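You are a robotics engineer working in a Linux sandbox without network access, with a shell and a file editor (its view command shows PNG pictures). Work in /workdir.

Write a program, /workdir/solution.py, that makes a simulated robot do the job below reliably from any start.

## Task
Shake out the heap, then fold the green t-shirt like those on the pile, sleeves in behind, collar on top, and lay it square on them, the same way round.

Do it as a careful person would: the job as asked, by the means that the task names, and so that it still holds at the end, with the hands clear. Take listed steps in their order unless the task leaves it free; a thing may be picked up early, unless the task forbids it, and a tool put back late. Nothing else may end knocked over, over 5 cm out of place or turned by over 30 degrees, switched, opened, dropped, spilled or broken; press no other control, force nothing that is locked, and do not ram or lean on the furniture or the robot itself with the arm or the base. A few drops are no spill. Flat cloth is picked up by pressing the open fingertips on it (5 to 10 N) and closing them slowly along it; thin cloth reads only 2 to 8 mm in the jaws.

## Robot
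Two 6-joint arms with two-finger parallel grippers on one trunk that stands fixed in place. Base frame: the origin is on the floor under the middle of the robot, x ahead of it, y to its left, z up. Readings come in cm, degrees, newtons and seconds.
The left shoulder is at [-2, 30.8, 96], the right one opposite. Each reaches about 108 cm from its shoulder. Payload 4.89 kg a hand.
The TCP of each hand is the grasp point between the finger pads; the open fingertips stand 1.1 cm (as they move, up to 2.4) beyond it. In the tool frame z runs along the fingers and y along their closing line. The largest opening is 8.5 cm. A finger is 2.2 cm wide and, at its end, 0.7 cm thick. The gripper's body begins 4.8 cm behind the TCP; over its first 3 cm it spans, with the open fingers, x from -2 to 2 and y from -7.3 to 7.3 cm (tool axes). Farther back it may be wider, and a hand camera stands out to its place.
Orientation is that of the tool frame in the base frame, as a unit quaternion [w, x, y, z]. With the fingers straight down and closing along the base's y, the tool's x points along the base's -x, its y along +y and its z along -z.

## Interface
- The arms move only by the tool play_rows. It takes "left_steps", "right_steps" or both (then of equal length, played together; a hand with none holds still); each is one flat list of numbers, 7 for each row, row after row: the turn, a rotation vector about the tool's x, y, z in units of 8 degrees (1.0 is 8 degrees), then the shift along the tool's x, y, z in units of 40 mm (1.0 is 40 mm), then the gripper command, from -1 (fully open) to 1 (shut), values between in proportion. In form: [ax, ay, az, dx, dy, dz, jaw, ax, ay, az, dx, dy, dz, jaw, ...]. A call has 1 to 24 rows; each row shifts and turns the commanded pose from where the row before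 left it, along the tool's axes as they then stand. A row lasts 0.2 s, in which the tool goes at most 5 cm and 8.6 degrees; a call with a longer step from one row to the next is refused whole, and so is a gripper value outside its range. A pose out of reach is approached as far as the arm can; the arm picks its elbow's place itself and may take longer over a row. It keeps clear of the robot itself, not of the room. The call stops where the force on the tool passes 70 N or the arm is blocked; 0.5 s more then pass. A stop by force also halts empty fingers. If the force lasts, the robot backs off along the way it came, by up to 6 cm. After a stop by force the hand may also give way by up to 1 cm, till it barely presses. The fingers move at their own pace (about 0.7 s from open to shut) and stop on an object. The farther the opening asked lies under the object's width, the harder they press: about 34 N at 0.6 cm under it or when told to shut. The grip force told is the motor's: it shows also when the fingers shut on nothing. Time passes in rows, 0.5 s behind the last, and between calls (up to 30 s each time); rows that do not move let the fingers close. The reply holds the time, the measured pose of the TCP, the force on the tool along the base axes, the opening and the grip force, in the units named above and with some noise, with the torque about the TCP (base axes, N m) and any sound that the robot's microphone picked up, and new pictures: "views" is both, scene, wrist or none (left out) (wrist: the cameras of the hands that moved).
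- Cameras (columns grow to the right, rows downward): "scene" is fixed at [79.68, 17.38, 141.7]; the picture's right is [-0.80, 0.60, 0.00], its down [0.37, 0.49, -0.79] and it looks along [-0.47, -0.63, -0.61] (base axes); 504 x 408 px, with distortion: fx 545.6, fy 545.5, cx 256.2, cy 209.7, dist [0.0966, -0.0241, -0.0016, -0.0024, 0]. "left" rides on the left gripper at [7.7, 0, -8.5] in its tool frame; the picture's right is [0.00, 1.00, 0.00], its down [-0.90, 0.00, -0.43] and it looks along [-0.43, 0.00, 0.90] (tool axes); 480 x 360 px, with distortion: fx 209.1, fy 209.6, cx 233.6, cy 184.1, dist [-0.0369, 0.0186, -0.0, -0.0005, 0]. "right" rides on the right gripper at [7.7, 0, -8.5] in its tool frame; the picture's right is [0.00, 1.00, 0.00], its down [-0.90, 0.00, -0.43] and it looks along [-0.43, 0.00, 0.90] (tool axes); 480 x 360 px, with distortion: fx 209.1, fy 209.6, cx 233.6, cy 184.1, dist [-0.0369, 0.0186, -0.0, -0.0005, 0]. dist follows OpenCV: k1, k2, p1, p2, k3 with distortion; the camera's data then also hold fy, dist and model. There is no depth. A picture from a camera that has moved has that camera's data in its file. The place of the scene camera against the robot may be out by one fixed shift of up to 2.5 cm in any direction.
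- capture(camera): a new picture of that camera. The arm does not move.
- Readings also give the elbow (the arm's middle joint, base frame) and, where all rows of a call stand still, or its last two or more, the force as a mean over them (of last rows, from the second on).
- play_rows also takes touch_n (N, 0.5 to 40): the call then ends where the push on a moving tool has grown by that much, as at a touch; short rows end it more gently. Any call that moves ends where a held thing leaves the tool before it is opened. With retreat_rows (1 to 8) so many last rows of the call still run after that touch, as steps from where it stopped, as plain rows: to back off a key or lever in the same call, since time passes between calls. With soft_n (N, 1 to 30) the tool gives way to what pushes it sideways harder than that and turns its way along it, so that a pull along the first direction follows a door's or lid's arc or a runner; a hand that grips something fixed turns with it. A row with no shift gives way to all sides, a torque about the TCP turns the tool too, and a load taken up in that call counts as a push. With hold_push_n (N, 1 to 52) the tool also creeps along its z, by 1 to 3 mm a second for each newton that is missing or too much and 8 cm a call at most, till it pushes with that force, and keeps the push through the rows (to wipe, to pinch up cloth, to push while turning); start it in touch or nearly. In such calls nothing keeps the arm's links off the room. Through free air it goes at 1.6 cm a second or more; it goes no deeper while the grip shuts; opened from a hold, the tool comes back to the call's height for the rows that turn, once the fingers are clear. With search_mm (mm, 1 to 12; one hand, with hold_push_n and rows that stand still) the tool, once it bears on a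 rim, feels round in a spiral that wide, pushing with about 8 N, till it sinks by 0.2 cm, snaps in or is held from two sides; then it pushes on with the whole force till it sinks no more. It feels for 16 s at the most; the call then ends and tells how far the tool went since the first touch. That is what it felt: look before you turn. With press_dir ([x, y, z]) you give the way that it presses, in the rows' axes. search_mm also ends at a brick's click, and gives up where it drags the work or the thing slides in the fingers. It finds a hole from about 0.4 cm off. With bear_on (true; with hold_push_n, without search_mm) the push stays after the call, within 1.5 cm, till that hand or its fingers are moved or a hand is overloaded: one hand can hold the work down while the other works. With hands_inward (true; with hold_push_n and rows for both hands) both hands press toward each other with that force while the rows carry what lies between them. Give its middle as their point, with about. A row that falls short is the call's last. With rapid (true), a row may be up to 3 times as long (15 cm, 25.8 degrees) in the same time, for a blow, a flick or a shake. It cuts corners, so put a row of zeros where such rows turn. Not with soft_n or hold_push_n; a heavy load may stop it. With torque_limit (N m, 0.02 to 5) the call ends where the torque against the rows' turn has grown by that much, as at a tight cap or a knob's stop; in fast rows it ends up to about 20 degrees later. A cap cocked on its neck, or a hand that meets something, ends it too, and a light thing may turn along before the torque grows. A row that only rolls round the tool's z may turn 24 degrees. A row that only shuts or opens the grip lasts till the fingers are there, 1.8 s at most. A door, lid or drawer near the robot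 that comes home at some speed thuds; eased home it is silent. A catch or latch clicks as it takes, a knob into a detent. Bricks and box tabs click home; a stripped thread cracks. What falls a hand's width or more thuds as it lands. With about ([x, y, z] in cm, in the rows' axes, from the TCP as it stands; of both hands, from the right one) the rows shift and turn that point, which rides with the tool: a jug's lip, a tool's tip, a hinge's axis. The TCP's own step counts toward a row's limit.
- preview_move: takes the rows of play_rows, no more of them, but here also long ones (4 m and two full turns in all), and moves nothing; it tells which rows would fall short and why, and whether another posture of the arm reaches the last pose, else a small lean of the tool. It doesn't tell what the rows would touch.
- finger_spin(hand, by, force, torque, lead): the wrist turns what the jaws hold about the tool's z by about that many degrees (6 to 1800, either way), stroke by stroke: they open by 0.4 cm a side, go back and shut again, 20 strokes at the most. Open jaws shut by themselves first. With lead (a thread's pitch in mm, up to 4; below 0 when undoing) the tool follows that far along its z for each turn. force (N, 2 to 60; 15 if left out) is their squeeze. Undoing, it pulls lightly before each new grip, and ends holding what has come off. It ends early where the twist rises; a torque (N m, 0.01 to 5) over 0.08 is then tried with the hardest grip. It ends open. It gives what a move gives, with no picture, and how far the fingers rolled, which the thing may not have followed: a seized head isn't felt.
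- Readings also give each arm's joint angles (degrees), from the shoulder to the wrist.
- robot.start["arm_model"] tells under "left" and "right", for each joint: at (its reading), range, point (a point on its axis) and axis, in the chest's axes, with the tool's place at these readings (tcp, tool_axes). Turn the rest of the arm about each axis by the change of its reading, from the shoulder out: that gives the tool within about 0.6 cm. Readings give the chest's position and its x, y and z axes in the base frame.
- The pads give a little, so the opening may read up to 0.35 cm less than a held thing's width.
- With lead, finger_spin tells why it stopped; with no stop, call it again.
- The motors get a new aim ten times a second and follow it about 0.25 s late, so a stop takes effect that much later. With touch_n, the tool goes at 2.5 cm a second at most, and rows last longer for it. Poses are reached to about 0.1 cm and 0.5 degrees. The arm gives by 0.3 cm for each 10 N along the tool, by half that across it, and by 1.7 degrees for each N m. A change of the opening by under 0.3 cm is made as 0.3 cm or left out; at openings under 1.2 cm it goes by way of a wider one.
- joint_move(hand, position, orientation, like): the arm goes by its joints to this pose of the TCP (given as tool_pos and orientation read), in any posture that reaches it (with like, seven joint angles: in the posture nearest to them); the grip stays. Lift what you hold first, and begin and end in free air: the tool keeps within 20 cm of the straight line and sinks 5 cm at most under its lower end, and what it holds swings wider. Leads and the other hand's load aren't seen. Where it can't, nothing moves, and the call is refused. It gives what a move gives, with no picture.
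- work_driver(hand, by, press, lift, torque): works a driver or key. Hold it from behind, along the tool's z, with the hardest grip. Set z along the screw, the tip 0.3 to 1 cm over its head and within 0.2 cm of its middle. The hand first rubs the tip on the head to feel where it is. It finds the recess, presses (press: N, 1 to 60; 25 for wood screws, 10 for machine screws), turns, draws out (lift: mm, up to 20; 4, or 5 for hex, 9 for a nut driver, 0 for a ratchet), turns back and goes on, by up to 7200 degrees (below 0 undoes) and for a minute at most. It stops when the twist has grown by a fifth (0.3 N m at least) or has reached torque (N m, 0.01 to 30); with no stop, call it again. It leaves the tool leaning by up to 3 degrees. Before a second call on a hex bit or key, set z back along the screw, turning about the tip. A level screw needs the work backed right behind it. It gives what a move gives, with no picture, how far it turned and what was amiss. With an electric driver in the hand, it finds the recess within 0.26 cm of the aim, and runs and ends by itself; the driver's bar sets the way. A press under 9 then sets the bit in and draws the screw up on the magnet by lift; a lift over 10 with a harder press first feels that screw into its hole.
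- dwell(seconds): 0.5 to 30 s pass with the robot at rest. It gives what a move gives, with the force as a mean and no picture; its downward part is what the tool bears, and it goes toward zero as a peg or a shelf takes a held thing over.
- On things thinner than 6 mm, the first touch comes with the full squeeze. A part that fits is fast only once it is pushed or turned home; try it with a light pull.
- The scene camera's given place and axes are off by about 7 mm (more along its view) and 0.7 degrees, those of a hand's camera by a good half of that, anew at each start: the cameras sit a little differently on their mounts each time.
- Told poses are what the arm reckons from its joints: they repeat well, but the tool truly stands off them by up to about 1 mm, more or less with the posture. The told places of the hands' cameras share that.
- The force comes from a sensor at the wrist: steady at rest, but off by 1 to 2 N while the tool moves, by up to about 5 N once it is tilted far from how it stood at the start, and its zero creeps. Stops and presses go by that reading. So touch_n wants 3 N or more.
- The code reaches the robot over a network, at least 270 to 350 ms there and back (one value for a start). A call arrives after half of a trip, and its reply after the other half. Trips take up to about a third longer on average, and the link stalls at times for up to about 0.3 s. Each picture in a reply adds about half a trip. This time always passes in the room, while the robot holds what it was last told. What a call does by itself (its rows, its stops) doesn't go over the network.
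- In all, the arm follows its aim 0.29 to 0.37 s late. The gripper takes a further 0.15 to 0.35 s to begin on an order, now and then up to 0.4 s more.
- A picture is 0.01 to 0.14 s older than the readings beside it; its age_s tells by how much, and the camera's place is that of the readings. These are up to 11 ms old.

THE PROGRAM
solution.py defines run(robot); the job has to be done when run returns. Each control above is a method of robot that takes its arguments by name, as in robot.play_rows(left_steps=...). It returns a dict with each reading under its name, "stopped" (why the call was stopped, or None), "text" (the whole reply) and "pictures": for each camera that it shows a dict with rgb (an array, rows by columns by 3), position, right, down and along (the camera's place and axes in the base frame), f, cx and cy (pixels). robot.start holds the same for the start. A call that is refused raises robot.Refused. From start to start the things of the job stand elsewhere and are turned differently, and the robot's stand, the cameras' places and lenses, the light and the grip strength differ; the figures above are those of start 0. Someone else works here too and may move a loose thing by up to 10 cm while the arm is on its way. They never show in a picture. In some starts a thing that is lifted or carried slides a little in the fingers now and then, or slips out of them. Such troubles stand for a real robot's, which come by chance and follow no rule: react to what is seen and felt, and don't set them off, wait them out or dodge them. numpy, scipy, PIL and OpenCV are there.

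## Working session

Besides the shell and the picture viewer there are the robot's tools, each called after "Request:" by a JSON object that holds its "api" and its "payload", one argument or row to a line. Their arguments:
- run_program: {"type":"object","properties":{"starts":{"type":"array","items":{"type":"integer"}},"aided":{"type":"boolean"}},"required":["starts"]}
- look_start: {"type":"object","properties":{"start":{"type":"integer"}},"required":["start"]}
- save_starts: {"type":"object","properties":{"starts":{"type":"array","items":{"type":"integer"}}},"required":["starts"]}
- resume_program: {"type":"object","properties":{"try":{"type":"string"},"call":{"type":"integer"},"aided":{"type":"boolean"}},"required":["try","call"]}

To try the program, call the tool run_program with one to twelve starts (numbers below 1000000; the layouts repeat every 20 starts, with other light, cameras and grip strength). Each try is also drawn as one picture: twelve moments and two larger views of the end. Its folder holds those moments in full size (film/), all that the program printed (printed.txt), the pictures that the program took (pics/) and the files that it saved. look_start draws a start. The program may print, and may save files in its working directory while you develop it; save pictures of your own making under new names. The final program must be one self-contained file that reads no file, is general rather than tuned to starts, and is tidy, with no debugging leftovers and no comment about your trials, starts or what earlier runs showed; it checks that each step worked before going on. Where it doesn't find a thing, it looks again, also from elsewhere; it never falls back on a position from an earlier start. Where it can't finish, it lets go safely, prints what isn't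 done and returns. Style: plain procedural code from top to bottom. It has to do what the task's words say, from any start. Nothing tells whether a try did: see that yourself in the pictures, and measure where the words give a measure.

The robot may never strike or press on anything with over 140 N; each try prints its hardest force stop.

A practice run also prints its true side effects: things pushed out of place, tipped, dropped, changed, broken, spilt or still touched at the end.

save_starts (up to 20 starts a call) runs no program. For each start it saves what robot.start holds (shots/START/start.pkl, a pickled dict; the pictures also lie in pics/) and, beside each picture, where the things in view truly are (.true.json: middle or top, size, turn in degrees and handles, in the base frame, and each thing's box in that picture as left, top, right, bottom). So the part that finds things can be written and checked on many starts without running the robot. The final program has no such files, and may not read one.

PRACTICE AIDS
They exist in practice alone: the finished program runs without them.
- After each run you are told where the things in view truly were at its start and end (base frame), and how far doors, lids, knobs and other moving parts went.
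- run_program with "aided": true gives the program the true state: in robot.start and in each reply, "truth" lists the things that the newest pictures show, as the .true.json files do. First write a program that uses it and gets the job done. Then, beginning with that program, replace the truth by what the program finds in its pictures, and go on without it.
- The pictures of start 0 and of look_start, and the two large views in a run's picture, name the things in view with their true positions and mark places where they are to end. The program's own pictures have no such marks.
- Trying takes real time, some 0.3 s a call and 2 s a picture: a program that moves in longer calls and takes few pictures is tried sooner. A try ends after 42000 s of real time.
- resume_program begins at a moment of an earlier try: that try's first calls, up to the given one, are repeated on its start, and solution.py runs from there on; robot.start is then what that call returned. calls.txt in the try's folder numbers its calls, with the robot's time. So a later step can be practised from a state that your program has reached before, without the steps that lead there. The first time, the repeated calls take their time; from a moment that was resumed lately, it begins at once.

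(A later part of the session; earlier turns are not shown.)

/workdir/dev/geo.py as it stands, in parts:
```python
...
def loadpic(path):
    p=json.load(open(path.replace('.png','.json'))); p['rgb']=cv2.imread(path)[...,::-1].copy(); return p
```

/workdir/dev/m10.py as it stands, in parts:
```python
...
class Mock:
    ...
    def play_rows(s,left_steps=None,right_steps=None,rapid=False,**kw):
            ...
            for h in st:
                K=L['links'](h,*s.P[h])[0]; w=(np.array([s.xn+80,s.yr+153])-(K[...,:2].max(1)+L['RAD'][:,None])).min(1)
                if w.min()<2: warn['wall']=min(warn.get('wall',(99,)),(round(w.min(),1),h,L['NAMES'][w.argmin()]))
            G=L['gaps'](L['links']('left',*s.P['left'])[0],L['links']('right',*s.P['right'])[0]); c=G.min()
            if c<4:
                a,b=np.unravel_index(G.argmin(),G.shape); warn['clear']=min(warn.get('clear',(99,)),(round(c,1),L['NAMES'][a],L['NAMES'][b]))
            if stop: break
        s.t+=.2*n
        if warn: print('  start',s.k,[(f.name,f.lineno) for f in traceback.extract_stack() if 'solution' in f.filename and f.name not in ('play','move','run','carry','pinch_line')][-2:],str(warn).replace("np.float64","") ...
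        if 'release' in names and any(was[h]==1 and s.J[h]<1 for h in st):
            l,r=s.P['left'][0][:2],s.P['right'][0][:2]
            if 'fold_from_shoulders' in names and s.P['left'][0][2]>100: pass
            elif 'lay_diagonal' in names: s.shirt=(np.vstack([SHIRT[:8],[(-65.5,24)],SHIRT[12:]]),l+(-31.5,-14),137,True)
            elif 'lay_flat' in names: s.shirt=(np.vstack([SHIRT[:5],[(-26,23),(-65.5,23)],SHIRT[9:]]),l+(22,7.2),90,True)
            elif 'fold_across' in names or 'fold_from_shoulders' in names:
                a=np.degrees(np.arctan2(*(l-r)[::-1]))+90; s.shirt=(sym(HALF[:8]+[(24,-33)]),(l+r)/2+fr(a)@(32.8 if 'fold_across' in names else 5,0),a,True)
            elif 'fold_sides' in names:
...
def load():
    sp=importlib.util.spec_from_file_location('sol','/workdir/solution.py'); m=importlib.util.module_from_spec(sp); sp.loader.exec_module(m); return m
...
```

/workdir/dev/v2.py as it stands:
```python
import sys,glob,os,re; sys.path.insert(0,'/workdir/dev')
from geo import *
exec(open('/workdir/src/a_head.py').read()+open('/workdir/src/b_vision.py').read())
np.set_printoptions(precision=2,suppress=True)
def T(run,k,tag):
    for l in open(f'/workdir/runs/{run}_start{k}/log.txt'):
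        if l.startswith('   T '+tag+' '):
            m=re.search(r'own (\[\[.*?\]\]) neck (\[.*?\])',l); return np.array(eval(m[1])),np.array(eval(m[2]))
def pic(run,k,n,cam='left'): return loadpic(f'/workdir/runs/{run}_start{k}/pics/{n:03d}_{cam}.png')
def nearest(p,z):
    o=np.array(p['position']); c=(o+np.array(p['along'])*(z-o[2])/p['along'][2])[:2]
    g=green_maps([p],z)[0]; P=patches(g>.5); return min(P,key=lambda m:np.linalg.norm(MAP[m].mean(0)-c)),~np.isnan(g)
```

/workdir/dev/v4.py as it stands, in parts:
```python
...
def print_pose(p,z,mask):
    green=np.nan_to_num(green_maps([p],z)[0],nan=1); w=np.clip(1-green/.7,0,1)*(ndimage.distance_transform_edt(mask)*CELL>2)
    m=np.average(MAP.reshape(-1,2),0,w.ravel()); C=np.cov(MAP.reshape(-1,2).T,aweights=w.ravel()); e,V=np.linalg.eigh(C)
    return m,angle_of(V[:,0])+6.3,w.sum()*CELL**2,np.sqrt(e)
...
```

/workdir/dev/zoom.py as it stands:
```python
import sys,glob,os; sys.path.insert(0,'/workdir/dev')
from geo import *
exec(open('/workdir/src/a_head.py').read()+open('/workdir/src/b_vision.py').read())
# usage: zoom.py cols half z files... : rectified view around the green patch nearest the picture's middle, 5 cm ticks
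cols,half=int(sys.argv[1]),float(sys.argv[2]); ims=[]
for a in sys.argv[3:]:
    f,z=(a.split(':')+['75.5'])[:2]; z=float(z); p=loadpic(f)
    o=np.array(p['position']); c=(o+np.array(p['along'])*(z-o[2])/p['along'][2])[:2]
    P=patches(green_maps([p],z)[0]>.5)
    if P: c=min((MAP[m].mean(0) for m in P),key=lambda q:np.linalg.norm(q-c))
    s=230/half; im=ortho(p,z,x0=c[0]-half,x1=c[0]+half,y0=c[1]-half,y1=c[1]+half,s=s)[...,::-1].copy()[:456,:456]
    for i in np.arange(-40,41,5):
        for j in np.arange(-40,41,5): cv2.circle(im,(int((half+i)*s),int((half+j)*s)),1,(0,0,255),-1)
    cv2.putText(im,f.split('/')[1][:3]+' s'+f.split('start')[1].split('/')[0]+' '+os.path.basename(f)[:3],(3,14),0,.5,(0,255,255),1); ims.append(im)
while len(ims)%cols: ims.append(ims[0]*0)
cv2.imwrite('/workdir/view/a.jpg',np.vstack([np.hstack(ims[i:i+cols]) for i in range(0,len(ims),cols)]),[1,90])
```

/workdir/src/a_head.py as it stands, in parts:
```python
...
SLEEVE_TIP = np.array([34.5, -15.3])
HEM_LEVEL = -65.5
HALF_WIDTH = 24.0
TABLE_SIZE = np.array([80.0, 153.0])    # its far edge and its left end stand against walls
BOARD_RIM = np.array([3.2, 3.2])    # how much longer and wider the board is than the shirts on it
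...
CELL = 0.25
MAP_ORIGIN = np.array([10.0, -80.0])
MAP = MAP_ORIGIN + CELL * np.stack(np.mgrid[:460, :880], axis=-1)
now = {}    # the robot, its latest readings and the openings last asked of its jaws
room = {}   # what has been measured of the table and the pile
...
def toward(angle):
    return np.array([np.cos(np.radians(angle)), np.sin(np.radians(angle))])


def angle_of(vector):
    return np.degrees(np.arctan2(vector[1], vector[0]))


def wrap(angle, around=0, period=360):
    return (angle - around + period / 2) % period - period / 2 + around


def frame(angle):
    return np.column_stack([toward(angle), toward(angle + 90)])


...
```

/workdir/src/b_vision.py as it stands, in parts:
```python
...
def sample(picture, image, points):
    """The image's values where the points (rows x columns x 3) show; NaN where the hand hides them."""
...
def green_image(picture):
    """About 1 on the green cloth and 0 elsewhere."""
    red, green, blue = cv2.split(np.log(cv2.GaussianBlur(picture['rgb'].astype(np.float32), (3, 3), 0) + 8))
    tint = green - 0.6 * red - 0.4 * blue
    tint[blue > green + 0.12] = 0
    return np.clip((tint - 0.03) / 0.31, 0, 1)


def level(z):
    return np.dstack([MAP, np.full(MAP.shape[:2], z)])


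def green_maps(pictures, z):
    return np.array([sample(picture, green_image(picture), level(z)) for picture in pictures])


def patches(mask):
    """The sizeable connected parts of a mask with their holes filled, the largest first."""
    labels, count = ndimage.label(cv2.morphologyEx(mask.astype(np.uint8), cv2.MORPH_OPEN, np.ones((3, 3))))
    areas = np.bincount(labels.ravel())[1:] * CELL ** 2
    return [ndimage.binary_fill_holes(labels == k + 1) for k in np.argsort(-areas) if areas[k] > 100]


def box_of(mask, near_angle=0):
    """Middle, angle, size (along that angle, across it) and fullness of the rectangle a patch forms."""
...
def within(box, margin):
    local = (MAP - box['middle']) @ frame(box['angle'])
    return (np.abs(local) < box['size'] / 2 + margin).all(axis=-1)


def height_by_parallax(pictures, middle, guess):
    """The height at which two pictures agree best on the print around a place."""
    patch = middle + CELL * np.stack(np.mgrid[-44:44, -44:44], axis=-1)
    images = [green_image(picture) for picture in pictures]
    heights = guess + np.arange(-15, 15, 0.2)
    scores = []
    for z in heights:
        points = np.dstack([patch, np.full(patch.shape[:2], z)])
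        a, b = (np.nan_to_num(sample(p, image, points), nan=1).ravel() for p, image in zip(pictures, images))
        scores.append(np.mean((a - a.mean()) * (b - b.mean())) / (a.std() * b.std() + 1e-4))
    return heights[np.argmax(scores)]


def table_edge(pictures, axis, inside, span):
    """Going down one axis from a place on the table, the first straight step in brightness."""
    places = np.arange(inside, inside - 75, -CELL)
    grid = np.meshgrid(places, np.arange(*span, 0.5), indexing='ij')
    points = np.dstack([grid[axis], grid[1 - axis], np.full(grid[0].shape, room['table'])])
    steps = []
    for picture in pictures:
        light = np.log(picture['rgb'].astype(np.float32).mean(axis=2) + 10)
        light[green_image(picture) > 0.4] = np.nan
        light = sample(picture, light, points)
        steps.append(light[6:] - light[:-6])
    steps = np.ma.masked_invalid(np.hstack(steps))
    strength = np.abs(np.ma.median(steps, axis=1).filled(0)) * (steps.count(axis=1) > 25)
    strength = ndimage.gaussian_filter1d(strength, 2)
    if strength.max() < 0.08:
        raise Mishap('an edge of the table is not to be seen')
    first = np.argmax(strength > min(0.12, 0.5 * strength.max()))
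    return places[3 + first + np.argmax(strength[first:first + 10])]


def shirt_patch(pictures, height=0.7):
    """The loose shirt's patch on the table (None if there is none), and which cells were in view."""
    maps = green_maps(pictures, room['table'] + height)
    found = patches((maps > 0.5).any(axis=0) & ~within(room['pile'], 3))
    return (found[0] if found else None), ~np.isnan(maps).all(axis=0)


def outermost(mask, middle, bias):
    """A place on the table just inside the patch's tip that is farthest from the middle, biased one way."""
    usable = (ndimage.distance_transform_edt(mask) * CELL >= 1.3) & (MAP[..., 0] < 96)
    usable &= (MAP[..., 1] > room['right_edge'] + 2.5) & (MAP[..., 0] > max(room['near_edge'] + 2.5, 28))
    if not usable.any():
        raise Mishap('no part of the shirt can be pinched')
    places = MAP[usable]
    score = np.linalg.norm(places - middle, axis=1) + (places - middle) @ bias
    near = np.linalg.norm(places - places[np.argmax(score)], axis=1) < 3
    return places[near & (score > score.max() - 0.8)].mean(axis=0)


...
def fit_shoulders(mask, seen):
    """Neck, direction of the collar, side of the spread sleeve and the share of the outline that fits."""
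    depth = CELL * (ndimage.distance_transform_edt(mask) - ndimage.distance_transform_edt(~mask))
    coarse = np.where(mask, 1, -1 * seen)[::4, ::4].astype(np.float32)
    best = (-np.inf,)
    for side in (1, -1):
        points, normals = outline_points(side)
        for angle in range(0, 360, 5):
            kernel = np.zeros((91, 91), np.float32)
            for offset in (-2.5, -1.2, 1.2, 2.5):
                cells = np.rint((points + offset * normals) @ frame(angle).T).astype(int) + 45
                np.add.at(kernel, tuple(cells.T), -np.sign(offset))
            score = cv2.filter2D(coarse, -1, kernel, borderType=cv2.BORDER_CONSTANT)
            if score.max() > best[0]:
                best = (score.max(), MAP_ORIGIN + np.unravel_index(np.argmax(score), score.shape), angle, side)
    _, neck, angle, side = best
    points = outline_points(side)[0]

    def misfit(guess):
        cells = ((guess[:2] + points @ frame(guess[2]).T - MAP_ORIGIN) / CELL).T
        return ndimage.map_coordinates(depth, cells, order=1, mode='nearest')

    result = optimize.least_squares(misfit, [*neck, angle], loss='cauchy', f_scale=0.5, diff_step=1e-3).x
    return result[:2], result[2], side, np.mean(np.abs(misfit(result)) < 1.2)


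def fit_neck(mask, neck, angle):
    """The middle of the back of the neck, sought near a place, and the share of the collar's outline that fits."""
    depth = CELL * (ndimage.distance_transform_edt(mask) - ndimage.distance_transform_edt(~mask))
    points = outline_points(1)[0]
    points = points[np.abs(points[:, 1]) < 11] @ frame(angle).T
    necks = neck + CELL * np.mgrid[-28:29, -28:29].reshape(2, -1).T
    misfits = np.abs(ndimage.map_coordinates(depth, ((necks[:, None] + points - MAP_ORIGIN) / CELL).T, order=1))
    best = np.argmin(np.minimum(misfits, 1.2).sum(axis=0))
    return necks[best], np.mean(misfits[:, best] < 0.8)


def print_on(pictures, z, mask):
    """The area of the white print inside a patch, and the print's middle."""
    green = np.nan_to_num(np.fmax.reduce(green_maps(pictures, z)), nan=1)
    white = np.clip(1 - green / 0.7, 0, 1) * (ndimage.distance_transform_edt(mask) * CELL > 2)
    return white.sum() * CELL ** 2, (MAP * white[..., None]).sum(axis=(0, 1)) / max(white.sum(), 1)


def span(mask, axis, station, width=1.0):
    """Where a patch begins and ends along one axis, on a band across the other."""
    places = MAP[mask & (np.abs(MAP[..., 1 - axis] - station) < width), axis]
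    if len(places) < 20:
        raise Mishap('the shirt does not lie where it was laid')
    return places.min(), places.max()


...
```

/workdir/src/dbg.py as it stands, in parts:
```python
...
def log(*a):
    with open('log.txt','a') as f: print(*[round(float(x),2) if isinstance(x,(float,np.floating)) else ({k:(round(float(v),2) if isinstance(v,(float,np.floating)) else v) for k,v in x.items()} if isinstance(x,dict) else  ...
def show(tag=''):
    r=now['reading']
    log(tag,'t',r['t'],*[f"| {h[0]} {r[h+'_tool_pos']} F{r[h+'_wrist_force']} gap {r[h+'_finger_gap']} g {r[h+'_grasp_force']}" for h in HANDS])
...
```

```bash
cd /workdir && cp -r src old/src_015 && python3 - <<'E'
import re
p='src/b_vision.py'; s=open(p).read()
a=s.index('def height_by_parallax'); b=s.index('def table_edge'); s=s[:a]+s[b:]
a=s.index('def fit_neck'); b=s.index('def span')
s=s[:a]+'''def print_on(picture, z, mask):
    """The area of the white print inside a patch, the print's middle and the line on which it stands upright."""
    green = np.nan_to_num(green_map(picture, z), nan=1)
    white = np.clip(1 - green / 0.7, 0, 1) * (depth_in(mask) > 2)
    if white.sum() < 100:
        return 0, None, None
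    places, weights = MAP[white > 0], white[white > 0]
    shortest = np.linalg.eigh(np.cov(places.T, aweights=weights))[1][:, 0]
    return white.sum() * CELL ** 2, np.average(places, axis=0, weights=weights), angle_of(shortest) + PRINT_SLANT


def creases(picture, z):
    """How much darker the green cloth is at each cell than round about it."""
    light = np.log(picture['rgb'][..., 1].astype(np.float32) + 8)
    light[ndimage.minimum_filter(green_image(picture), 3) < 0.55] = np.nan
    light = sample(picture, light, level(z))
    known = np.isfinite(light).astype(np.float32)
    fine, broad = (cv2.GaussianBlur(np.nan_to_num(light), (0, 0), blur) / (cv2.GaussianBlur(known, (0, 0), blur) + 1e-6)
                   for blur in (1, 4))
    return (broad - fine) * known


def front_of(picture, z, mask):
    """The neck of the shirt in a patch and the way its collar points; None unless print and collar both show."""
    area, middle, upright = print_on(picture, z, mask)
    if area < 25:
        return None
    dark = creases(picture, z)
    fits = []
    for angle in (upright, upright + 180):
        necks = middle + PRINT_TO_NECK * toward(angle) + CELL * np.mgrid[-14:15, -14:15].reshape(2, -1).T
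        seams = at(dark, necks[:, None] + COLLAR_SEAM @ frame(angle).T)
        best = np.argmax(np.clip(seams, -0.02, 0.02).mean(axis=1))
        fits.append((np.mean(seams[best] > 0.008), necks[best], angle))
    share, neck, angle = max(fits, key=lambda fit: fit[0])
    now['share'] = share, min(f[0] for f in fits), area    #DBG
    if share < 0.8:
        return None
    return neck, wrap(angle + wrap(angle_of(neck - middle) + 1.3 - angle) / 2)


'''+s[b:]
s=s.replace('''def green_maps(pictures, z):
    return np.array([sample(picture, green_image(picture), level(z)) for picture in pictures])
''','''def green_map(picture, z):
    return sample(picture, green_image(picture), level(z))


def at(cells, places):
    """A map's values at these places."""
    return ndimage.map_coordinates(cells, np.moveaxis(places - MAP_ORIGIN, -1, 0) / CELL, order=1, mode='nearest')


def depth_in(mask):
    return ndimage.distance_transform_edt(mask) * CELL
''')
a=s.index('def shirt_patch'); b=s.index('def outermost')
s=s[:a]+'''def shirt_patch(picture):
    """The loose shirt's patch on the table (None if there is none), and which cells were in view."""
    green = green_map(picture, room['table'] + 0.8)
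    found = patches((green > 0.5) & ~within(room['pile'], 3))
    return (found[0] if found else None), np.isfinite(green)


'''+s[b:]
s=s.replace("(ndimage.distance_transform_edt(mask) * CELL >= 1.3)","(depth_in(mask) >= 1.3)")
s=s.replace("depth = CELL * (ndimage.distance_transform_edt(mask) - ndimage.distance_transform_edt(~mask))","depth = depth_in(mask) - depth_in(~mask)")
s=s.replace('''        cells = ((guess[:2] + points @ frame(guess[2]).T - MAP_ORIGIN) / CELL).T
        return ndimage.map_coordinates(depth, cells, order=1, mode='nearest')
''','''        return at(depth, guess[:2] + points @ frame(guess[2]).T)
''')
open(p,'w').write(s)
p='src/a_head.py'; s=open(p).read()
s=s.replace('''HEM_LEVEL = -65.5
HALF_WIDTH = 24.0
''','''COLLAR_SEAM = np.array([(1.2 - 9.6 * np.cos(t), 8.5 * np.sin(t)) for t in np.linspace(-1.35, 1.35, 40)])
PRINT_TO_NECK, PRINT_SLANT = 21.5, 6.3
''')
open(p,'w').write(s)
E
sed -i 's/green_maps(\[p\],z)\[0\]/green_map(p,z)/' dev/zoom.py dev/v2.py dev/v4.py
cat > dev/v5.py <<'E'
exec(open('/workdir/dev/v2.py').read())
import json
for d in sorted(glob.glob('runs/012_*')+glob.glob('runs/014_*')+glob.glob('runs/015_*')):
    n=0
    for f in sorted(glob.glob(d+'/pics/*left.json')):
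        p=json.load(open(f))
        if abs(p['position'][2]-128)>.6: continue
        p=loadpic(f[:-5]+'.png'); z=77.8; mask,_=nearest(p,z); box=box_of(mask)
        if box['fullness']<.9: continue
        if box['size'][0]<box['size'][1]: box=box_of(mask,-90)
        r=front_of(p,78.5,mask)
        if r: box=box_of(mask,r[1])
        inner=depth_in(mask)>2.5; D=creases(p,78.5)
        print(d[5:],f[-13:-10],np.round(now['share'],2),box['size'],r and ((r[0]-box['middle'])@frame(box['angle']),round(r[1]-box['angle'],1)),(np.abs(D[inner])>.07).sum()*CELL**2)
        n+=1
        if n==2: break
E
python3 dev/v5.py 2>&1 | sed 's/array//;s/np.float64//' | tail -70
```

```text
012_start1 015 [ 0.98  0.15 61.51] [34.37 27.52] (([17.2 , -0.05]), (-0.0)) 5.25
012_start1 031 [ 0.95  0.15 60.85] [34.33 27.56] (([17.57, -0.02]), (0.1)) 3.75
012_start13 015 [ 0.98  0.12 48.78] [34.27 27.41] (([17.08,  0.05]), (0.4)) 5.25
012_start13 031 [ 0.95  0.15 47.84] [34.3  27.48] (([17.4 , -0.05]), (-0.0)) 5.0625
012_start16 015 [ 0.95  0.18 63.87] [34.36 27.51] (([17.56, -0.06]), (-0.4)) 4.4375
012_start16 030 [ 0.95  0.18 60.02] [34.33 27.54] (([17.53,  0.01]), (0.2)) 3.875
012_start17 015 [ 0.95  0.18 52.99] [34.68 27.88] (([17.56, -0.36]), (-0.5)) 6.375
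012_start17 030 [ 0.95  0.2  52.57] [34.63 27.89] (([17.5, -0.4]), (-0.9)) 5.3125
012_start2 015 [ 0.98  0.12 54.93] [34.64 27.79] (([17.3 ,  0.07]), (0.3)) 5.625
012_start2 031 [ 0.95  0.15 54.19] [34.65 27.79] (([17.48, -0.04]), (-0.0)) 5.5
012_start4 015 [ 0.98  0.22 60.01] [34.86 27.93] (([17.37, -0.16]), (-0.2)) 5.875
012_start4 031 [ 1.    0.2  59.82] [34.97 27.98] (([17.35, -0.06]), (-0.0)) 5.4375
012_start8 015 [ 0.92  0.18 53.74] [33.65 26.94] (([17.15, -0.1 ]), (-0.0)) 5.625
012_start8 030 [ 0.9   0.2  53.18] [33.67 26.89] (([17.35,  0.1 ]), (0.2)) 6.3125
014_start0 019 [ 1.    0.15 47.32] [34.59 27.79] (([17.35,  0.05]), (0.3)) 5.625
014_start0 028 [ 1.    0.15 49.27] [34.54 27.66] (([17.19, -0.06]), (0.2)) 5.5625
014_start1 019 [ 0.98  0.12 61.41] [34.34 27.49] (([17.22, -0.08]), (-0.1)) 4.4375
014_start1 028 [ 0.95  0.15 62.08] [34.32 27.44] (([17.47, -0.03]), (0.0)) 4.6875
014_start11 019 [ 0.95  0.15 50.34] [34.38 27.44] (([17.31,  0.01]), (0.2)) 4.875
014_start11 028 [ 1.    0.25 49.97] [34.37 27.55] (([17.22, -0.07]), (-0.1)) 4.875
014_start13 019 [ 0.95  0.1  48.43] [34.3  27.48] (([17.31, -0.1 ]), (0.0)) 4.0625
014_start13 027 [ 0.95  0.18 49.15] [34.33 27.35] (([17.46, -0.18]), (-0.2)) 4.9375
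014_start15 018 [ 0.95  0.25 50.76] [34.26 27.4 ] (([17.5 , -0.07]), (0.1)) 3.8125
014_start15 028 [ 0.95  0.18 51.45] [34.24 27.41] (([17.24,  0.1 ]), (0.4)) 4.375
014_start16 019 [ 0.95  0.15 64.13] [34.34 27.52] (([17.31, -0.16]), (-0.5)) 3.8125
014_start16 027 [ 0.95  0.15 61.43] [34.29 27.41] (([17.39, -0.26]), (-0.5)) 4.25
014_start2 018 [ 0.98  0.15 55.24] [34.63 27.75] (([17.31,  0.07]), (0.3)) 6.1875
014_start2 028 [ 0.98  0.15 55.52] [34.66 27.68] (([17.2 ,  0.18]), (0.4)) 3.75
014_start3 019 [ 0.98  0.22 51.52] [34.68 27.83] (([17.29, -0.03]), (0.1)) 4.8125
014_start3 028 [ 0.95  0.18 51.92] [34.7 27.7] (([17.38, -0.04]), (0.0)) 5.25
014_start5 019 [ 0.95  0.12 55.8 ] [34.28 27.52] (([17.34, -0.03]), (0.2)) 3.3125
014_start5 028 [ 0.92  0.25 54.19] [34.32 27.53] (([17.61, -0.06]), (-0.0)) 3.875
014_start6 019 [ 0.98  0.18 58.91] [34.69 27.82] (([17.47,  0.03]), (0.1)) 5.4375
014_start6 027 [ 1.    0.15 58.64] [34.74 27.83] (([17.31, -0.31]), (-0.4)) 5.3125
014_start8 019 [ 0.9   0.18 53.48] [33.64 26.86] (([17.39, -0.16]), (-0.3)) 5.5
014_start8 028 [ 0.92  0.15 54.  ] [33.57 26.9 ] (([17.41, -0.19]), (-0.4)) 5.0625
014_start9 018 [ 0.98  0.12 61.74] [34.33 27.48] (([17.3 , -0.05]), (-0.0)) 3.875
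014_start9 027 [ 0.95  0.12 60.57] [34.3  27.59] (([17.43,  0.07]), (0.2)) 3.6875
015_start0 019 [ 0.98  0.15 47.34] [34.61 27.82] (([17.35,  0.14]), (0.5)) 6.6875
015_start0 028 [ 0.98  0.18 49.32] [34.62 27.76] (([17.32, -0.04]), (0.2)) 4.875
015_start1 019 [ 0.98  0.15 61.56] [34.37 27.45] (([17.21, -0.07]), (-0.1)) 4.3125
015_start1 028 [ 0.95  0.15 62.09] [34.35 27.52] (([17.46,  0.01]), (0.1)) 4.1875
015_start11 019 [ 0.95  0.18 50.35] [34.36 27.49] (([17.32, -0.02]), (0.1)) 4.75
015_start11 028 [ 1.    0.18 49.96] [34.39 27.52] (([17.2 , -0.03]), (-0.0)) 5.0625
015_start12 019 [ 0.98  0.18 53.56] [34.95 28.06] (([17.48, -0.05]), (0.3)) 5.0
015_start12 027 [ 0.98  0.18 53.97] [34.95 28.03] (([17.3,  0.1]), (0.5)) 4.875
015_start13 019 [ 0.95  0.12 48.38] [34.29 27.47] (([17.56, -0.19]), (-0.1)) 4.125
015_start13 028 [ 0.95  0.18 49.6 ] [34.28 27.45] (([17.54, -0.1 ]), (0.2)) 4.625
015_start14 019 [ 0.95  0.18 52.69] [34.4  27.45] (([17.54, -0.17]), (-0.2)) 5.875
015_start14 028 [ 0.95  0.2  52.83] [34.43 27.64] (([17.45, -0.06]), (0.1)) 5.9375
015_start16 018 [ 0.95  0.15 63.31] [34.34 27.46] (([17.63, -0.22]), (-0.4)) 5.0
015_start16 027 [ 0.95  0.15 67.48] [34.3  27.47] (([17.55,  0.  ]), (-0.4)) 2.8125
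015_start19 019 [ 0.98  0.15 58.02] [34.61 27.76] (([17.27, -0.1 ]), (0.0)) 7.1875
015_start19 027 [ 0.95  0.2  57.31] [34.59 27.77] (([17.47,  0.08]), (0.4)) 6.125
015_start3 019 [ 0.98  0.2  51.55] [34.67 27.86] (([17.29,  0.02]), (0.2)) 4.25
015_start3 027 [ 0.98  0.15 51.87] [34.62 27.76] (([17.18, -0.11]), (-0.0)) 4.5625
015_start6 019 [ 1.    0.15 58.94] [34.69 27.84] (([17.23, -0.02]), (0.0)) 5.4375
015_start6 028 [ 0.95  0.15 58.79] [34.69 27.83] (([17.52, -0.18]), (-0.3)) 5.125
015_start8 019 [ 0.9   0.15 53.66] [33.66 26.84] (([17.36,  0.15]), (0.2)) 5.5
015_start8 028 [ 0.9   0.18 54.02] [33.59 26.88] (([17.4, -0.2]), (-0.4)) 4.875
015_start9 018 [ 0.95  0.2  61.76] [34.33 27.49] (([17.54, -0.11]), (-0.1)) 3.625
015_start9 028 [ 0.95  0.22 60.09] [34.34 27.63] (([17.65, -0.05]), (0.0)) 3.5
```

```bash
cd /workdir && wc -l dev/e*.py; for f in e4 e5 e6; do echo "=== $f"; cut -c1-200 dev/$f.py | head -90; done
```

```text
   15 dev/e1.py
   24 dev/e10.py
   12 dev/e10a.py
   19 dev/e2.py
    5 dev/e3.py
   35 dev/e4.py
  110 dev/e5.py
  111 dev/e6.py
   11 dev/e7.py
   25 dev/e8a.py
   27 dev/e9.py
  394 total
=== e4
def run(robot):
    begin(robot); T=tshow(); k,yr,xn=layout()
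    variant,mode={6:('a',0),7:('a',1),9:('a',2),12:('a',0),14:('a',1),16:('a',0),15:('b',0),18:('b',1),19:('b',2),11:('b',0)}[k]
    c=np.array(T['centre']); tip=np.array(T['own_corners'][2])
    g=tip[:2]+unit((c-tip)[:2])*1.5
    yc=yr+28
    move(right=at('right',[45,min(-35,yr-10),110]))
    pinch({'left':(g,0)},mode=mode)
    top=np.array([58,yc,172.]); hd=heading('left',top); hr=heading('right',top)
    u=np.array([np.cos(np.radians(hr)),np.sin(np.radians(hr)),0])
    move(left=[at('left',P3(g,95)),at('left',[60,yc,130]),(top,ori(hd,80))],right=[pose('right'),pose('right'),(P3(top-u*32,108),ori(hr,45))]); show('high')
    shake(['left'],amp=14,n=2); still(['left','right'],[1]*5,views='both') if 0 else None
    note(robot.dwell(seconds=.5)); snap('right'); snap('left'); T=tshow()
    own=np.array(T['own_corners'])
    q=own[0 if variant=='a' else 3]+UP*1.5
    Rg=ori(hr,70)
    move(right=(q-Rg[:,2]*14,Rg),jaw=-1,views='wrist'); T=tshow()
    q=np.array(T['own_corners'])[0 if variant=='a' else 3]+UP*1.5
    move(right=(q+Rg[:,2]*.5,Rg),step=3,jaw=-1)
    grip(['right'],1,views='wrist'); show('air grasp'); tshow()
    d=np.linalg.norm(pose('left')[0]-pose('right')[0]); log('d',d)
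    mid0=(pose('left')[0]+pose('right')[0])/2; mid1=np.array([55,yc,138.])
    L=[];Rr=[]
    for f in (1/3,2/3,1):
        a=np.radians(90*(1-f)); m=mid0+(mid1-mid0)*f; v=np.array([0,np.cos(a),np.sin(a)])*(d/2-(1 if f==1 else 3))
        L.append(at('left',m+v,hd*(1-f),least=80-40*f)); Rr.append(at('right',m-v,hr*(1-f),least=70-30*f))
    move(left=L,right=Rr); show('spread')
    shake(HANDS,amp=12,n=2,views='both'); show('shaken'); T=tshow()
    hang=138-min(np.array(T['own_corners'])[:,2])
    def both(x,z,w=d/2-1): return at('left',[x,yc+w,z]),at('right',[x,yc-w,z])
    x0=xn+6
    way=[both(x0,TZ+hang+2),both(x0+hang*.35,TZ+hang*.68),both(x0+hang*.7,TZ+hang*.36),both(min(x0+hang*1.05,90),TZ+7)]
    move(left=[w[0] for w in way],right=[w[1] for w in way],step=3.5,views='both'); show('laid'); tshow()
    release(HANDS)
    T=overview(xn+30,yc)
=== e5
def run(robot):
    begin(robot); T=tshow(); k,yr,xn=layout(); xn=max(xn,29)
    second,cross,mode={6:('conv','two',0),7:('conv','one',0),9:('conv','two',1),14:('conv','two',0),19:('conv','one',1),18:('conv','two',0),
        15:('page','one',0),11:('page','one',1),16:('page','two',0),3:('page','two',0),12:('page','two',1)}[k]
    c=np.array(T['centre']); tip=np.array(T['own_corners'][2])
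    g=tip[:2]+unit((c-tip)[:2])*1.5
    yc=yr+28
    move(right=at('right',[45,min(-35,yr-10),110]),left=([50,yr+60,118],ori(0,-15)),views='wrist'); pile_truth()
    pinch({'left':(g,0)},mode=mode)
    top=np.array([62,max(yc,5),171.]); hd=heading('left',top); hr=heading('right',top)
    u=np.array([np.cos(np.radians(hr)),np.sin(np.radians(hr)),0])
    move(left=[at('left',P3(g,95)),at('left',[60,yc,130]),(top,ori(hd,80))],right=[pose('right'),pose('right'),(P3(top-u*28,108),ori(hr,45))]); show('high')
    shake(['left'],amp=14,n=2)
    note(robot.dwell(seconds=.5)); snap('right'); T=tshow()
    q=np.array(T['own_corners'])[0]+UP*1.5
    Rg=ori(hr,62)
    move(right=(q-Rg[:,2]*14,Rg),jaw=-1,views='wrist'); T=tshow()
    q=np.array(T['own_corners'])[0]+UP*1.5
    move(right=(q+Rg[:,2]*.5,Rg),step=3,jaw=-1)
    grip(['right'],1); show('air grasp')
    d=np.linalg.norm(pose('left')[0]-pose('right')[0]); log('d',d)
    yd=yr+24; yH=90*(k in (9,19,11,12,14,3))
    mid0=(pose('left')[0]+pose('right')[0])/2; mid1=np.array([52,yd,132.])
    L=[];Rr=[]
    for f in (1/3,2/3,1):
        a=np.radians(90*(1-f)); m=mid0+(mid1-mid0)*f; v=np.array([0,np.cos(a),np.sin(a)])*(d/2-(1 if f==1 else 3))
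        L.append(at('left',m+v,hd*(1-f),least=80-40*f)); Rr.append(at('right',m-v,hr*(1-f)+yH*f,least=70-30*f))
    move(left=L,right=Rr); show('spread')
    shake(HANDS,amp=10,n=1)
    x0=xn+8; hang=47
    prof=[(x0,TZ+hang+2),(x0+hang*.35,TZ+hang*.68),(x0+hang*.7,TZ+hang*.36),(x0+hang*.95,TZ+10)]
    carry({h:[((x,yd+s*(d/2-1)),z,yH*(s<0)) for x,z in prof] for h,s in (('left',1),('right',-1))}); show('laid')
    release(['left']); move(left=([xn+32,yr+30,118],ori(0,-15)) if stretch('left',[xn+32,yr+30,118],ori(0,-15))<79 else at('left',[xn+26,yr+34,118]),jaw=-1,views='wrist'); T=tshow(); pile_truth()
    own=np.array(T['own_corners'])[:,:2]; N=np.array(T['neck'])[:2]
    M,o=rigid([(35.1,-13.3),(0,0)]*5+[(-35.1,-13.3)],[own[3],N]*5+[own[2]]); ev=M[:,0]
    gS=o+M@[35,-16.3]
    yS=ang(ev); y1=-90; y0=y1-wrap(180-yS); log('y0,y1',y0,y1)
    pinch({'left':(gS,y0)},mode=mode)
    pc,pa=S['pile']; pa=np.radians(pa)
    edge=min((pc[1]-14.3/np.cos(pa)+(x-pc[0])*np.tan(pa)) for x in (xn+22,xn+44))
    yN=max(edge-3,yr+62.5); log('room',edge-yr,'neck y',yN-yr)
    yL=yN-16.3; yR=yL-49; X0=xn+1.5
    pr=pose('right')[0]; yr0=yaw_of('right')
    carry({'left':[(gS,TZ+25,y0),((gS+[xn+25,yL])/2,TZ+55,(y0+y1)/2),((xn+22,yL),TZ+76,y1)],'right':[(pr[:2],TZ+22,yH),((pr[:2]+[xn+22,yR])/2,TZ+48,yH),((xn+22,yR),TZ+64,yH)]},step=4.5); show('side ho
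    shake(HANDS,amp=6,d=(1,0,0),n=1,views='both'); tshow()
    wl=[];wr=[]
    for s,z in ((0,75),(12,61),(25,48),(38,35),(51.3,22),(58,17)):
        wl.append(((X0+s,yL),TZ+2.3+z-2,y1)); wr.append(((X0+min(s,55),yR),TZ+2.3+max(z-2-12,5),yH))
    carry({'left':wl,'right':wr},views='both'); show('laid far'); tshow()
    Xf=X0+51.3
    carry({'left':[((Xf,yL),TZ+20,y1),((Xf-12,yL),TZ+13,y1),((Xf-20,yL),TZ+4,y1)],'right':[((Xf,yR),TZ+9,yH),((Xf-4.5,yR),TZ+7,yH),((Xf-8,yR),TZ+4,yH)]},step=2.5)
    release(HANDS)
    T=look((xn+30,yr+30),'far fold')
    def frame(T,idx):
        own=np.array(T['own_corners'])[:,:2]; N=np.array(T['neck'])[:2]
        M,o=rigid([(-35.1,-13.3),(-23.3,-65.4),(0,0)],[own[2],own[1],N]); 
        log('frame',o,ang(M[:,1]),'local',np.round((own-o)@M,1).tolist(),np.round((N-o)@M,1))
        return M,o
    M,o=frame(T,0); W=lambda v,u:o+M@np.array([v,u])
    yv=wrap(ang(M[:,0])+90,0,180); yu=wrap(ang(M[:,1])+90,0,180)
    yl=wrap(yv,-90,180); yrr=wrap(yv,90,180)
    def arc(v0,vf,u,yaw,zs=4):
        r=abs(v0-vf); s=np.sign(vf-v0)
        return [(W(vf-s*r*np.cos(t),u),TZ+2.5+max(r*.85*np.sin(t),0)+(zs-2.5)*t/np.pi,yaw) for t in np.radians([30,60,90,120,150])]+[(W(vf+s*(r-1),u),TZ+zs,yaw)]
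    def on_table(v,u):
        while W(v,u)[1]<yr+1.5: u+=.25
        return u
    if second=='conv':
        uh=on_table(-22.5,-63.5)
        pinch({'left':(W(-35,-16.3),yl),'right':(W(-22.5,uh),yrr)},mode=mode)
        carry({'left':arc(-35,-14.3,-16.3,yl),'right':arc(-22.5,-14.3,uh,yrr)},step=2.5); release(HANDS)
        T=look((xn+35,yr+30),'near fold'); own=np.array(T['own_corners'])[:,:2]; log(' local',np.round((own-o)@M,1).tolist(),np.round((np.array(T['neck'][:2])-o)@M,1))
        uh=on_table(0,-64); r=-35-uh
        def carc(v): return [(W(v,-35-r*np.cos(t)),TZ+2.5+r*.75*np.sin(t)+1.5*t/np.pi,yu) for t in np.radians([25,55,90,125,155])]+[(W(v,-35+r-1.5),TZ+4.5,yu)]
        if cross=='two':
            pinch({'left':(W(11.5,uh),yu),'right':(W(-11.5,uh),yu)},mode=mode)
            carry({'left':carc(11.5),'right':carc(-11.5)},step=3); release(HANDS)
        else:
            pinch({'left':(W(0,uh),yu)},mode=mode)
            carry({'left':carc(0)},step=3); release(['left'])
        T=look((xn+35,yr+40),'cross fold'); own=np.array(T['own_corners'])[:,:2]; log(' local',np.round((own-o)@M,1).tolist(),np.round((np.array(T['neck'][:2])-o)@M,1))
        gp=W(0,-33.5); front=-M[:,1]
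    else:
        ua=-7; ub=on_table(13,-62)
        yl2=wrap(yv,-90,180); 
        pinch({'left':(W(13,ua),yl),'right':(W(13,ub),yrr)},mode=mode)
        sh=max(0,xn+2-W(-42.9,-35)[0])
        def page(u,yaw):
            w=[(W(13-27.3*(1-np.cos(t)),u),TZ+2.5+27.3*np.sin(t),yaw) for t in np.radians([25,50])]
            w+=[(W(-14.3+sh+27.3*np.cos(t),u),TZ+2.5+26*np.sin(t),yaw) for t in np.radians([50,90,120,150])]
=== e6
def run(robot):
    try: job(robot)
    except Lost: log('gave up')
def job(robot):
    begin(robot); T=tshow(); k,yr,xn=layout()
    #        gap roll ht sum shake
    gap,roll,ht,tot,shk={6:(4.5,35,25,61,1),9:(3,35,25,61,1),15:(4.5,0,25,61,0),14:(3,35,28,61,0),18:(4.5,35,28,61,1),12:(3,35,25,61,1),
        16:(4.5,35,25,61,0),1:(3,20,28,61,1),19:(4.5,20,25,61,1),11:(3,35,25,61,1),0:(4.5,35,25,61,1),3:(3,0,25,61,1)}[k]
    c=np.array(T['centre']); tip=np.array(T['own_corners'][2])
    g=tip[:2]+unit((c-tip)[:2])*1.5
    yc=yr+28
    move(**{h:way(h,[48,pose(h)[0][1]],130,0,(-1,0),10) for h in HANDS},views='wrist'); pile_truth()
    move(right=at('right',[45,min(-35,yr-10),110]),left=([xn+28,yr+76,114],ori(0,-15)),views='wrist'); pile_truth()
    pc,pa=S['pile']; log('pile',pc,pa)
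    e=np.array([np.cos(np.radians(pa)),np.sin(np.radians(pa))]); n=np.array([-e[1],e[0]])
    move(left=way('left',g,102,0),views='wrist')
    pinch2({'left':(g,0)})
    top=np.array([62,max(yc,5),171.]); hd=heading('left',top); hr=heading('right',top)
    u=np.array([np.cos(np.radians(hr)),np.sin(np.radians(hr)),0])
    move(left=[at('left',P3(g,95)),at('left',[60,yc,130]),(top,ori(hd,80))],right=[pose('right'),pose('right'),(P3(top-u*28,108),ori(hr,45))]); show('high'); held(['left'])
    shake(['left'],amp=14,n=2); held(['left'])
    note(robot.dwell(seconds=.5)); snap('right'); T=tshow()
    q=np.array(T['own_corners'])[0]+UP*1.5
    if q[2]<84: raise Lost()
    Rg=ori(hr,62)
    move(right=(q-Rg[:,2]*14,Rg),jaw=-1,views='wrist'); T=tshow()
    q=np.array(T['own_corners'])[0]+UP*1.5
    move(right=(q+Rg[:,2]*.5,Rg),step=3,jaw=-1)
    grip(['right'],1); show('air grasp'); held(HANDS)
    d=np.linalg.norm(pose('left')[0]-pose('right')[0]); log('d',d)
    yd=yr+24; yH=90
    mid0=(pose('left')[0]+pose('right')[0])/2; mid1=np.array([52,yd,132.])
    L=[];Rr=[]
    for f in (1/3,2/3,1):
        a=np.radians(90*(1-f)); m=mid0+(mid1-mid0)*f; v=np.array([0,np.cos(a),np.sin(a)])*(d/2-(1 if f==1 else 3))
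        L.append(at('left',m+v,hd*(1-f),least=80-40*f)); Rr.append(at('right',m-v,hr*(1-f)+yH*f,least=70-30*f))
    move(left=L,right=Rr); show('spread'); held(HANDS)
    shake(HANDS,amp=10,n=1)
    x0=max(xn+4,37); hang=47
    prof=[(x0,TZ+hang+2),(x0+hang*.35,TZ+hang*.68),(x0+hang*.7,TZ+hang*.36),(x0+hang*.95,TZ+10)]
    carry({h:[((x,yd+s*(d/2-1)),z,yH*(s<0)) for x,z in prof] for h,s in (('left',1),('right',-1))}); show('laid'); held(HANDS)
    release(['left']); move(left=way('left',(x0+22,yr+36),116,0,(-1,0),15),jaw=-1,views='wrist'); T=tshow()
    own=np.array(T['own_corners'])[:,:2]; N=np.array(T['neck'])[:2]
    M,o=rigid([(35.1,-13.3),(0,0)]*5+[(-35.1,-13.3)],[own[3],N]*5+[own[2]]); ev=M[:,0]
    gA=o+M@[14.3,-3.4]
    y1=-90; y0=y1-wrap(180-ang(ev)); log('y0,y1',y0,y1)
    pinch2({'left':(gA,y0)},gap=gap)
    xh=max(xn+4,33); xA=max(xn+12,41)
    edge=min((pc[1]-15.5/e[0]+(x-pc[0])*e[1]/e[0]) for x in (xh+7,xh+22))
    yA=edge-5; log('room',edge-yr)
    yR=yA-61; xs=xA+54
    while max(reach('left',[xs,yA,TZ+54],ori(y1)),reach('right',[xs,yR,TZ+62.3],ori(90)))>80: xs-=1
    log('xs',xs-xA)
    pr=pose('right')[0]
    move(left=[way('left',gA,TZ+22,y0),way('left',(gA+[70,yA])/2,TZ+45,(y0+y1)/2),way('left',(70,yA),TZ+57,y1)],
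         right=[way('right',pr,TZ+28,yH),way('right',(pr[:2]+[70,yR])/2,TZ+52,yH),way('right',(70,yR),TZ+65.3,yH)]); show('side hold'); held(HANDS)
    shake(HANDS,amp=4,n=2,views='both'); tshow()
    w=xs-xA
    prof=[(xs,57),(xs,53),(xs-8,49),(xA+w*.5,w*.5+1),(xA+8,8.5),(xA,4)]
    move(left=[way('left',(x,yA),TZ+z,y1) for x,z in prof]+[way('left',(xA,yA),TZ+3,y1)],
         right=[way('right',(x,yR),TZ+z+8.3,yH) for x,z in prof]+[way('right',(xA-8.3,yR),TZ+3,yH)],step=3.5); show('flat'); held(HANDS)
    release(['right'])
    move(right=way('right',(xA+18,yr+16),116,0,(-1,0),15),jaw=-1,views='both'); T=tshow()
    yB=max(yr+2.2,yA-60); log('B from hem',62-(yA-yB))
    pinch2({'right':((xA,yB),90)},gap=gap); held(HANDS)
    G={'left':(yA,-90),'right':(yB,90)}
    def both(prof,**kw): return move(**{h:[way(h,(x,y),TZ+z,yaw,(1,0),r) for x,z,r in prof] for h,(y,yaw) in G.items()},**kw)
    both([(xA+6,14,0),(xA+14,36,0),(xh+14,56,0),(xh+5,56,0)],views='both'); show('fold hang'); tshow(); held(HANDS)
    if shk: shake(HANDS,amp=5,n=1)
    dx=tot-ht
    both([(xh+5,53,0),(xh+13,48,0),(xh+dx,ht,0),(xh+dx-8,ht-1,roll*.3),(xh+7,8,roll),(xh,3.2,roll)],step=2.5); show('z laid'); held(HANDS)
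    release(HANDS,gap=2.5)
    T=look((xh+16,yA-28),'strip',z=114); pics=list(S['r']['pictures'].values())
    xx=np.arange(xh-8,xh+45,.25); E={}
    for du in (4,12,22,32.7,42,50):
        m=green_at(pics,np.c_[xx,np.full(len(xx),yA-du),np.full(len(xx),75)])
        if m.any(): E[du]=(xx[m].min(),xx[m].max()); log(' edges',du,np.round(np.array(E[du])-xh,1),'w',E[du][1]-E[du][0])
    a,b=E.get(32.7,(xh,xh+28)); ym=yA-32.7; sep=b-a-4
    pinch2({'left':((a+2,ym),0),'right':((b-2,ym),0)},gap=gap+1)
    fin={h:pc-e*18+n*s*sep/2 for h,s in (('left',1),('right',-1))}
    PZ=78.8; yf=max(pa-90,heading('right',fin['right'])-163)
    YF={'right':yf,'left':max(pa-90,heading('left',fin['left'])+38-160)}
    for phi in range(0,36,5):
        w=-e*np.cos(np.radians(phi))+n*np.sin(np.radians(phi)); c0=pc+e*18-n*12*(phi>0)
        s={h:(fin[h]-c0)@w for h in HANDS}
        def spot(h,t): r=max(s[h]-t,0); return fin[h]-w*(r+2*min(r/20,1)),PZ+3.6+max(r-2.6,0)
        if reach('right',P3(*spot('right',-2)),ori(yf))<=80.3: break
    log('phi',phi,'reach',reach('right',P3(*spot('right',-2)),ori(yf)),reach('right',P3(*spot('right',99)),ori(yf)))
    m0=np.array([(a+b)/2,ym]); st={h:spot(h,-4) for h in HANDS}; m2=(st['left'][0]+st['right'][0])/2; m1=m0+[0,12]
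    a1=ang(st['left'][0]-st['right'][0]); sep1=np.linalg.norm(st['left'][0]-st['right'][0])
```

```bash
cd /workdir && cat dev/e8a.py dev/e9.py | cut -c1-220; ls old old/*| head -30; for r in 007 008 011 013; do ls -d runs/${r}_* | head -1 | xargs -I{} grep -E "^def |\"\"\"" {}/solution.py | cut -c1-150 | tail -24; echo; done
```

```text
def run(robot):
    begin(robot); T=truth(); k,yr,xn=layout()
    c=np.array(T['centre']); tip=np.array(T['own_corners'][2])
    g=tip[:2]+unit((c-tip)[:2])*1.5
    move(right=at('right',[45,min(-35,yr-10),110]),left=way('left',g,95,0))
    def gf(): return S['r']['left_finger_gap'],S['r']['left_grasp_force']
    for i in range(6):
        mode=(i+k)%6; gap=4.5
        move(left=way('left',g,TZ+3.0,0),jaw=jaw_of(gap))
        if mode==0: still(['left'],[jaw_of(gap)]*3+[jaw_of(gap*f) for f in np.linspace(.9,0,10)]+[1,1],hold_push_n=7)
        elif mode==1:
            still(['left'],[jaw_of(gap)]*3+[jaw_of(2.7),jaw_of(1.25),jaw_of(1.25)],hold_push_n=7); grip(['left'],1)
        elif mode==2:
            still(['left'],[jaw_of(gap)]*3+[jaw_of(2.7),jaw_of(1.25),jaw_of(1.25)],hold_push_n=7); grip(['left'],jaw_of(.1)); log('  mid',gf()); 
        else: still(['left'],[jaw_of(gap)]*3+[jaw_of(gap*.6),1,1],hold_push_n=7)
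        out=[gf()]
        if gf()[1]<14:
            for rem in [(mode+j)%3 for j in range(3)]:
                w=[.2,gf()[0]+.35,1.5][rem]
                grip(['left'],jaw_of(w)); a=gf(); grip(['left'],1); out+=['R%d'%rem,a,gf()]
                if gf()[1]>=14: break
        move(left=(pose('left')[0]+UP*2.5,None)); out+=['up',gf()]
        log('RES',k,'i',i,'mode',mode,*out,'t',S['r']['t'])
        move(left=(pose('left')[0]-UP*1.5,None),jaw=jaw_of(gap)); grip(['left'],jaw_of(gap))
    move(left=way('left',g,95,0))
VAR={}
def run(robot):
    now.update(robot=robot,reading=robot.start,left=OPEN,right=OPEN)
    try:
        survey()
        room['size']=np.array([36.5,28.0])
        key={3:(49.7,80),1:(63.9,58.4),0:(50.5,28.8),6:(58.7,66.9),9:(47.1,56),12:(59.1,38.8),11:(45.7,70.2),14:(46.9,49.2),13:(67.8,44.6),15:(57.9,67.2),19:(44.2,64.1),16:(65.3,61.5)}
        i=int(np.argmin([np.linalg.norm(room['home']['middle']-v) for v in key.values()]))
        g='abc'[i%3]
        VAR.update(grasp=g,extra=3.5 if g=='a' else 0,fold_x=49 if g=='c' else 42,z=[(31,32,1.5),(30,32,1.5),(31,34,1.5),(32,31,1.5)][i//3])
        log('VAR',list(key)[i],VAR)
        make_room()
        move(right=[park('right')])
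        shake_out()
        found=lay_diagonal()
        if found is None: raise Mishap('diag')
        lay_flat(*found)
        fold_sides()
        fold_across()
        package=measure_package()
        bring_pile(package)
        stack(package)
        room['pile']=dict(room['pile'])
        log('home',slide_pile_home())
        move(left=[park('left')])
    except Mishap as e:
        show('MISHAP '+str(e)); snap('scene'); tshow()
old:
src_015
src_e9

old/src_015:
a_head.py
b_vision.py
c_motion.py
d_pile.py
dbg.py
e_fold.py

old/src_e9:
a_head.py
b_vision.py
c_motion.py
d_pile.py
dbg.py
e_fold.py
def P3(xy,z): return np.array([xy[0],xy[1],z],float)
def heading(h,p): return np.degrees(np.arctan2(p[1]-BASE[h][1],p[0]-BASE[h][0]))
def stretch(h,p,R):
def lean(h,p,yaw=0,least=0,limit=78.5):
def at(h,p,yaw=0,least=0): return (np.array(p,float),lean(h,p,yaw,least))
def still(hands,jaws,**kw):
def pinch(goals,gap=4.5,z=TZ,mode=0):
def shake(hands,amp=10,n=3,d=(0,0,-1),**kw):
def release(hands,gap=4.5,rise=12,**kw):
def tshow():
def layout():
def overview(xc,yc):
def ang(v): return np.degrees(np.arctan2(v[1],v[0]))
def wrap(a,c=0,per=360): return (a-c+per/2)%per-per/2+c
def yaw_close(c,near=0): return wrap(ang(c)-90,near,180)
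def rigid(A,B):
def pinch(goals,gap=4.5,z=TZ,push=7,mode=0):
def release(hands,gap=3,rise=10,back=(0,0,0),**kw):
def yaw_of(h):
def carry(ways,step=3.5,least=0,**kw):
    """ways: hand -> list of (xy,z,yaw)"""
def pile_truth():
def look(xy,tag='',z=120):
def run(robot):

def wrap(a,c=0,per=360): return (a-c+per/2)%per-per/2+c
def yaw_close(c,near=0): return wrap(ang(c)-90,near,180)
def rigid(A,B):
def pinch(goals,gap=4.5,z=TZ,push=7,mode=0):
def release(hands,gap=3,rise=10,back=(0,0,0),**kw):
def yaw_of(h):
def carry(ways,step=3.5,least=0,**kw):
    """ways: hand -> list of (xy,z,yaw)"""
def pile_truth():
def look(xy,tag='',z=120):
def tilt(R,d,deg):
def fit(h,p,R0,limit=79):
def reach(h,p,R0): return stretch(h,p,fit(h,p,R0))
def way(h,xy,z,yaw,back=None,deg=0):
def Rc(p): return np.array([p['right'],p['down'],p['along']],float)
def project(p,P):
def green_at(pics,P):
def held(hs,tag=''):
def pinch2(goals,gap=4.5,z=TZ,push=7):
def strain(h,p,R):
def fit(h,p,R0):
def reach(h,p,R0): return 79.5+strain(h,np.asarray(p,float),fit(h,p,R0)[None])[0]
def run(robot):
def job(robot):

def look(xy,tag='',z=120):
def tilt(R,d,deg):
def fit(h,p,R0,limit=79):
def reach(h,p,R0): return stretch(h,p,fit(h,p,R0))
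def way(h,xy,z,yaw,back=None,deg=0):
def Rc(p): return np.array([p['right'],p['down'],p['along']],float)
def project(p,P):
def green_at(pics,P):
def held(hs,tag=''):
def pinch2(goals,gap=4.5,z=TZ,push=7):
def strain(h,p,R):
def fit(h,p,R0):
def reach(h,p,R0): return 79.5+strain(h,np.asarray(p,float),fit(h,p,R0)[None])[0]
def links(h,p,R):
def gaps(A,B,n=9):
def clearance(a,b): return gaps(links('left',*a)[0],links('right',*b)[0]).min()
def vec(deg): return np.array([np.cos(np.radians(deg)),np.sin(np.radians(deg))])
def lean_of(R): return np.degrees(np.arccos(-R[2,2]))
def lay_check(pc,pa,sep=24.6,PZ=78.8):
def rot(deg): a=np.radians(deg); return np.array([[np.cos(a),-np.sin(a)],[np.sin(a),np.cos(a)]])
def push_plan(c0,a0,c1,a1,slant=25):
def push(c0,a0,c1,a1,slant=25,lean=10,z=TZ+1.7):
def see_pile(c):
def run(robot):

    """Lay the spread shirt down away from the robot. Gives its neck and the way its collar points,
    or None if it does not lie face up with a shoulder free."""
def lay_flat(neck, angle):
    """Take the free shoulder where the side fold is to run, and lay the shirt open toward the robot."""
def fold_sides():
    """Take the hem on the fold line too, lift, and lay the shirt in a Z so that both sides end up behind."""
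def fold_across():
    """Pinch the strip on its cross line, lift it so that the lower part hangs behind, turn it
    collar away, and lay it on the table."""
def carry_and_lay(fold, angle, yaw, surface):
    """With the folded shirt hanging from its fold, lay it toward the robot on a surface so that the fold
    ends at a place and the collar points along the angle. The hands end at that angle plus the yaw."""
def measure_package():
def bring_pile(package):
    """Slide the pile next to the folded shirt, where both hands reach all of it."""
def stack(package):
    """Take the folded shirt by its fold and lay it on the pile."""
def log(*a):
def show(tag=''):
def snap(hand):
def truth():
def tshow(tag=''):
def pile_truth():
def run(robot):
```

```bash
cd /workdir && cat shots/0/pics/*left.true.json | head -c 2500; echo; ls runs/015_start12/pics | tail -8; cat runs/015_start12/pics/154_left.true.json 2>/dev/null | head -c 2500; cat runs/015_start12/calls.txt | tail -5; ls runs/015_start12/film
```

```text
{"time_s": 0.0, "things": [{"name": "green t-shirt", "centre": [56.3, -37.7, 78.1], "corners": [[44.7, -31.7, 74.5], [47.4, -44.1, 79.4], [67.4, -46.2, 75.5], [64.2, -25.7, 74.2]], "top_z": 86.2, "own_corners": [[69.4, -39.4, 74.3], [54.5, -39.9, 74.2], [67.2, -28.4, 74.2], [64.0, -45.4, 74.1]], "lies_open": 0.13, "neck": [43.7, -33.6, 74.7], "box": [11, 105, 145, 213]}]}
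154_left.json
154_left.png
156_left.json
156_left.png
164_left.json
164_left.png
170_left.json
170_left.png
132 381.9 s play_rows
133 384.7 s play_rows
134 388.7 s play_rows
135 389.0 s capture
136 391.9 s play_rows
00_0s.png
01_20s.png
02_48s.png
03_66s.png
04_91s.png
05_111s.png
06_149s.png
07_180s.png
08_233s.png
09_276s.png
10_339s.png
11_392s.png
```

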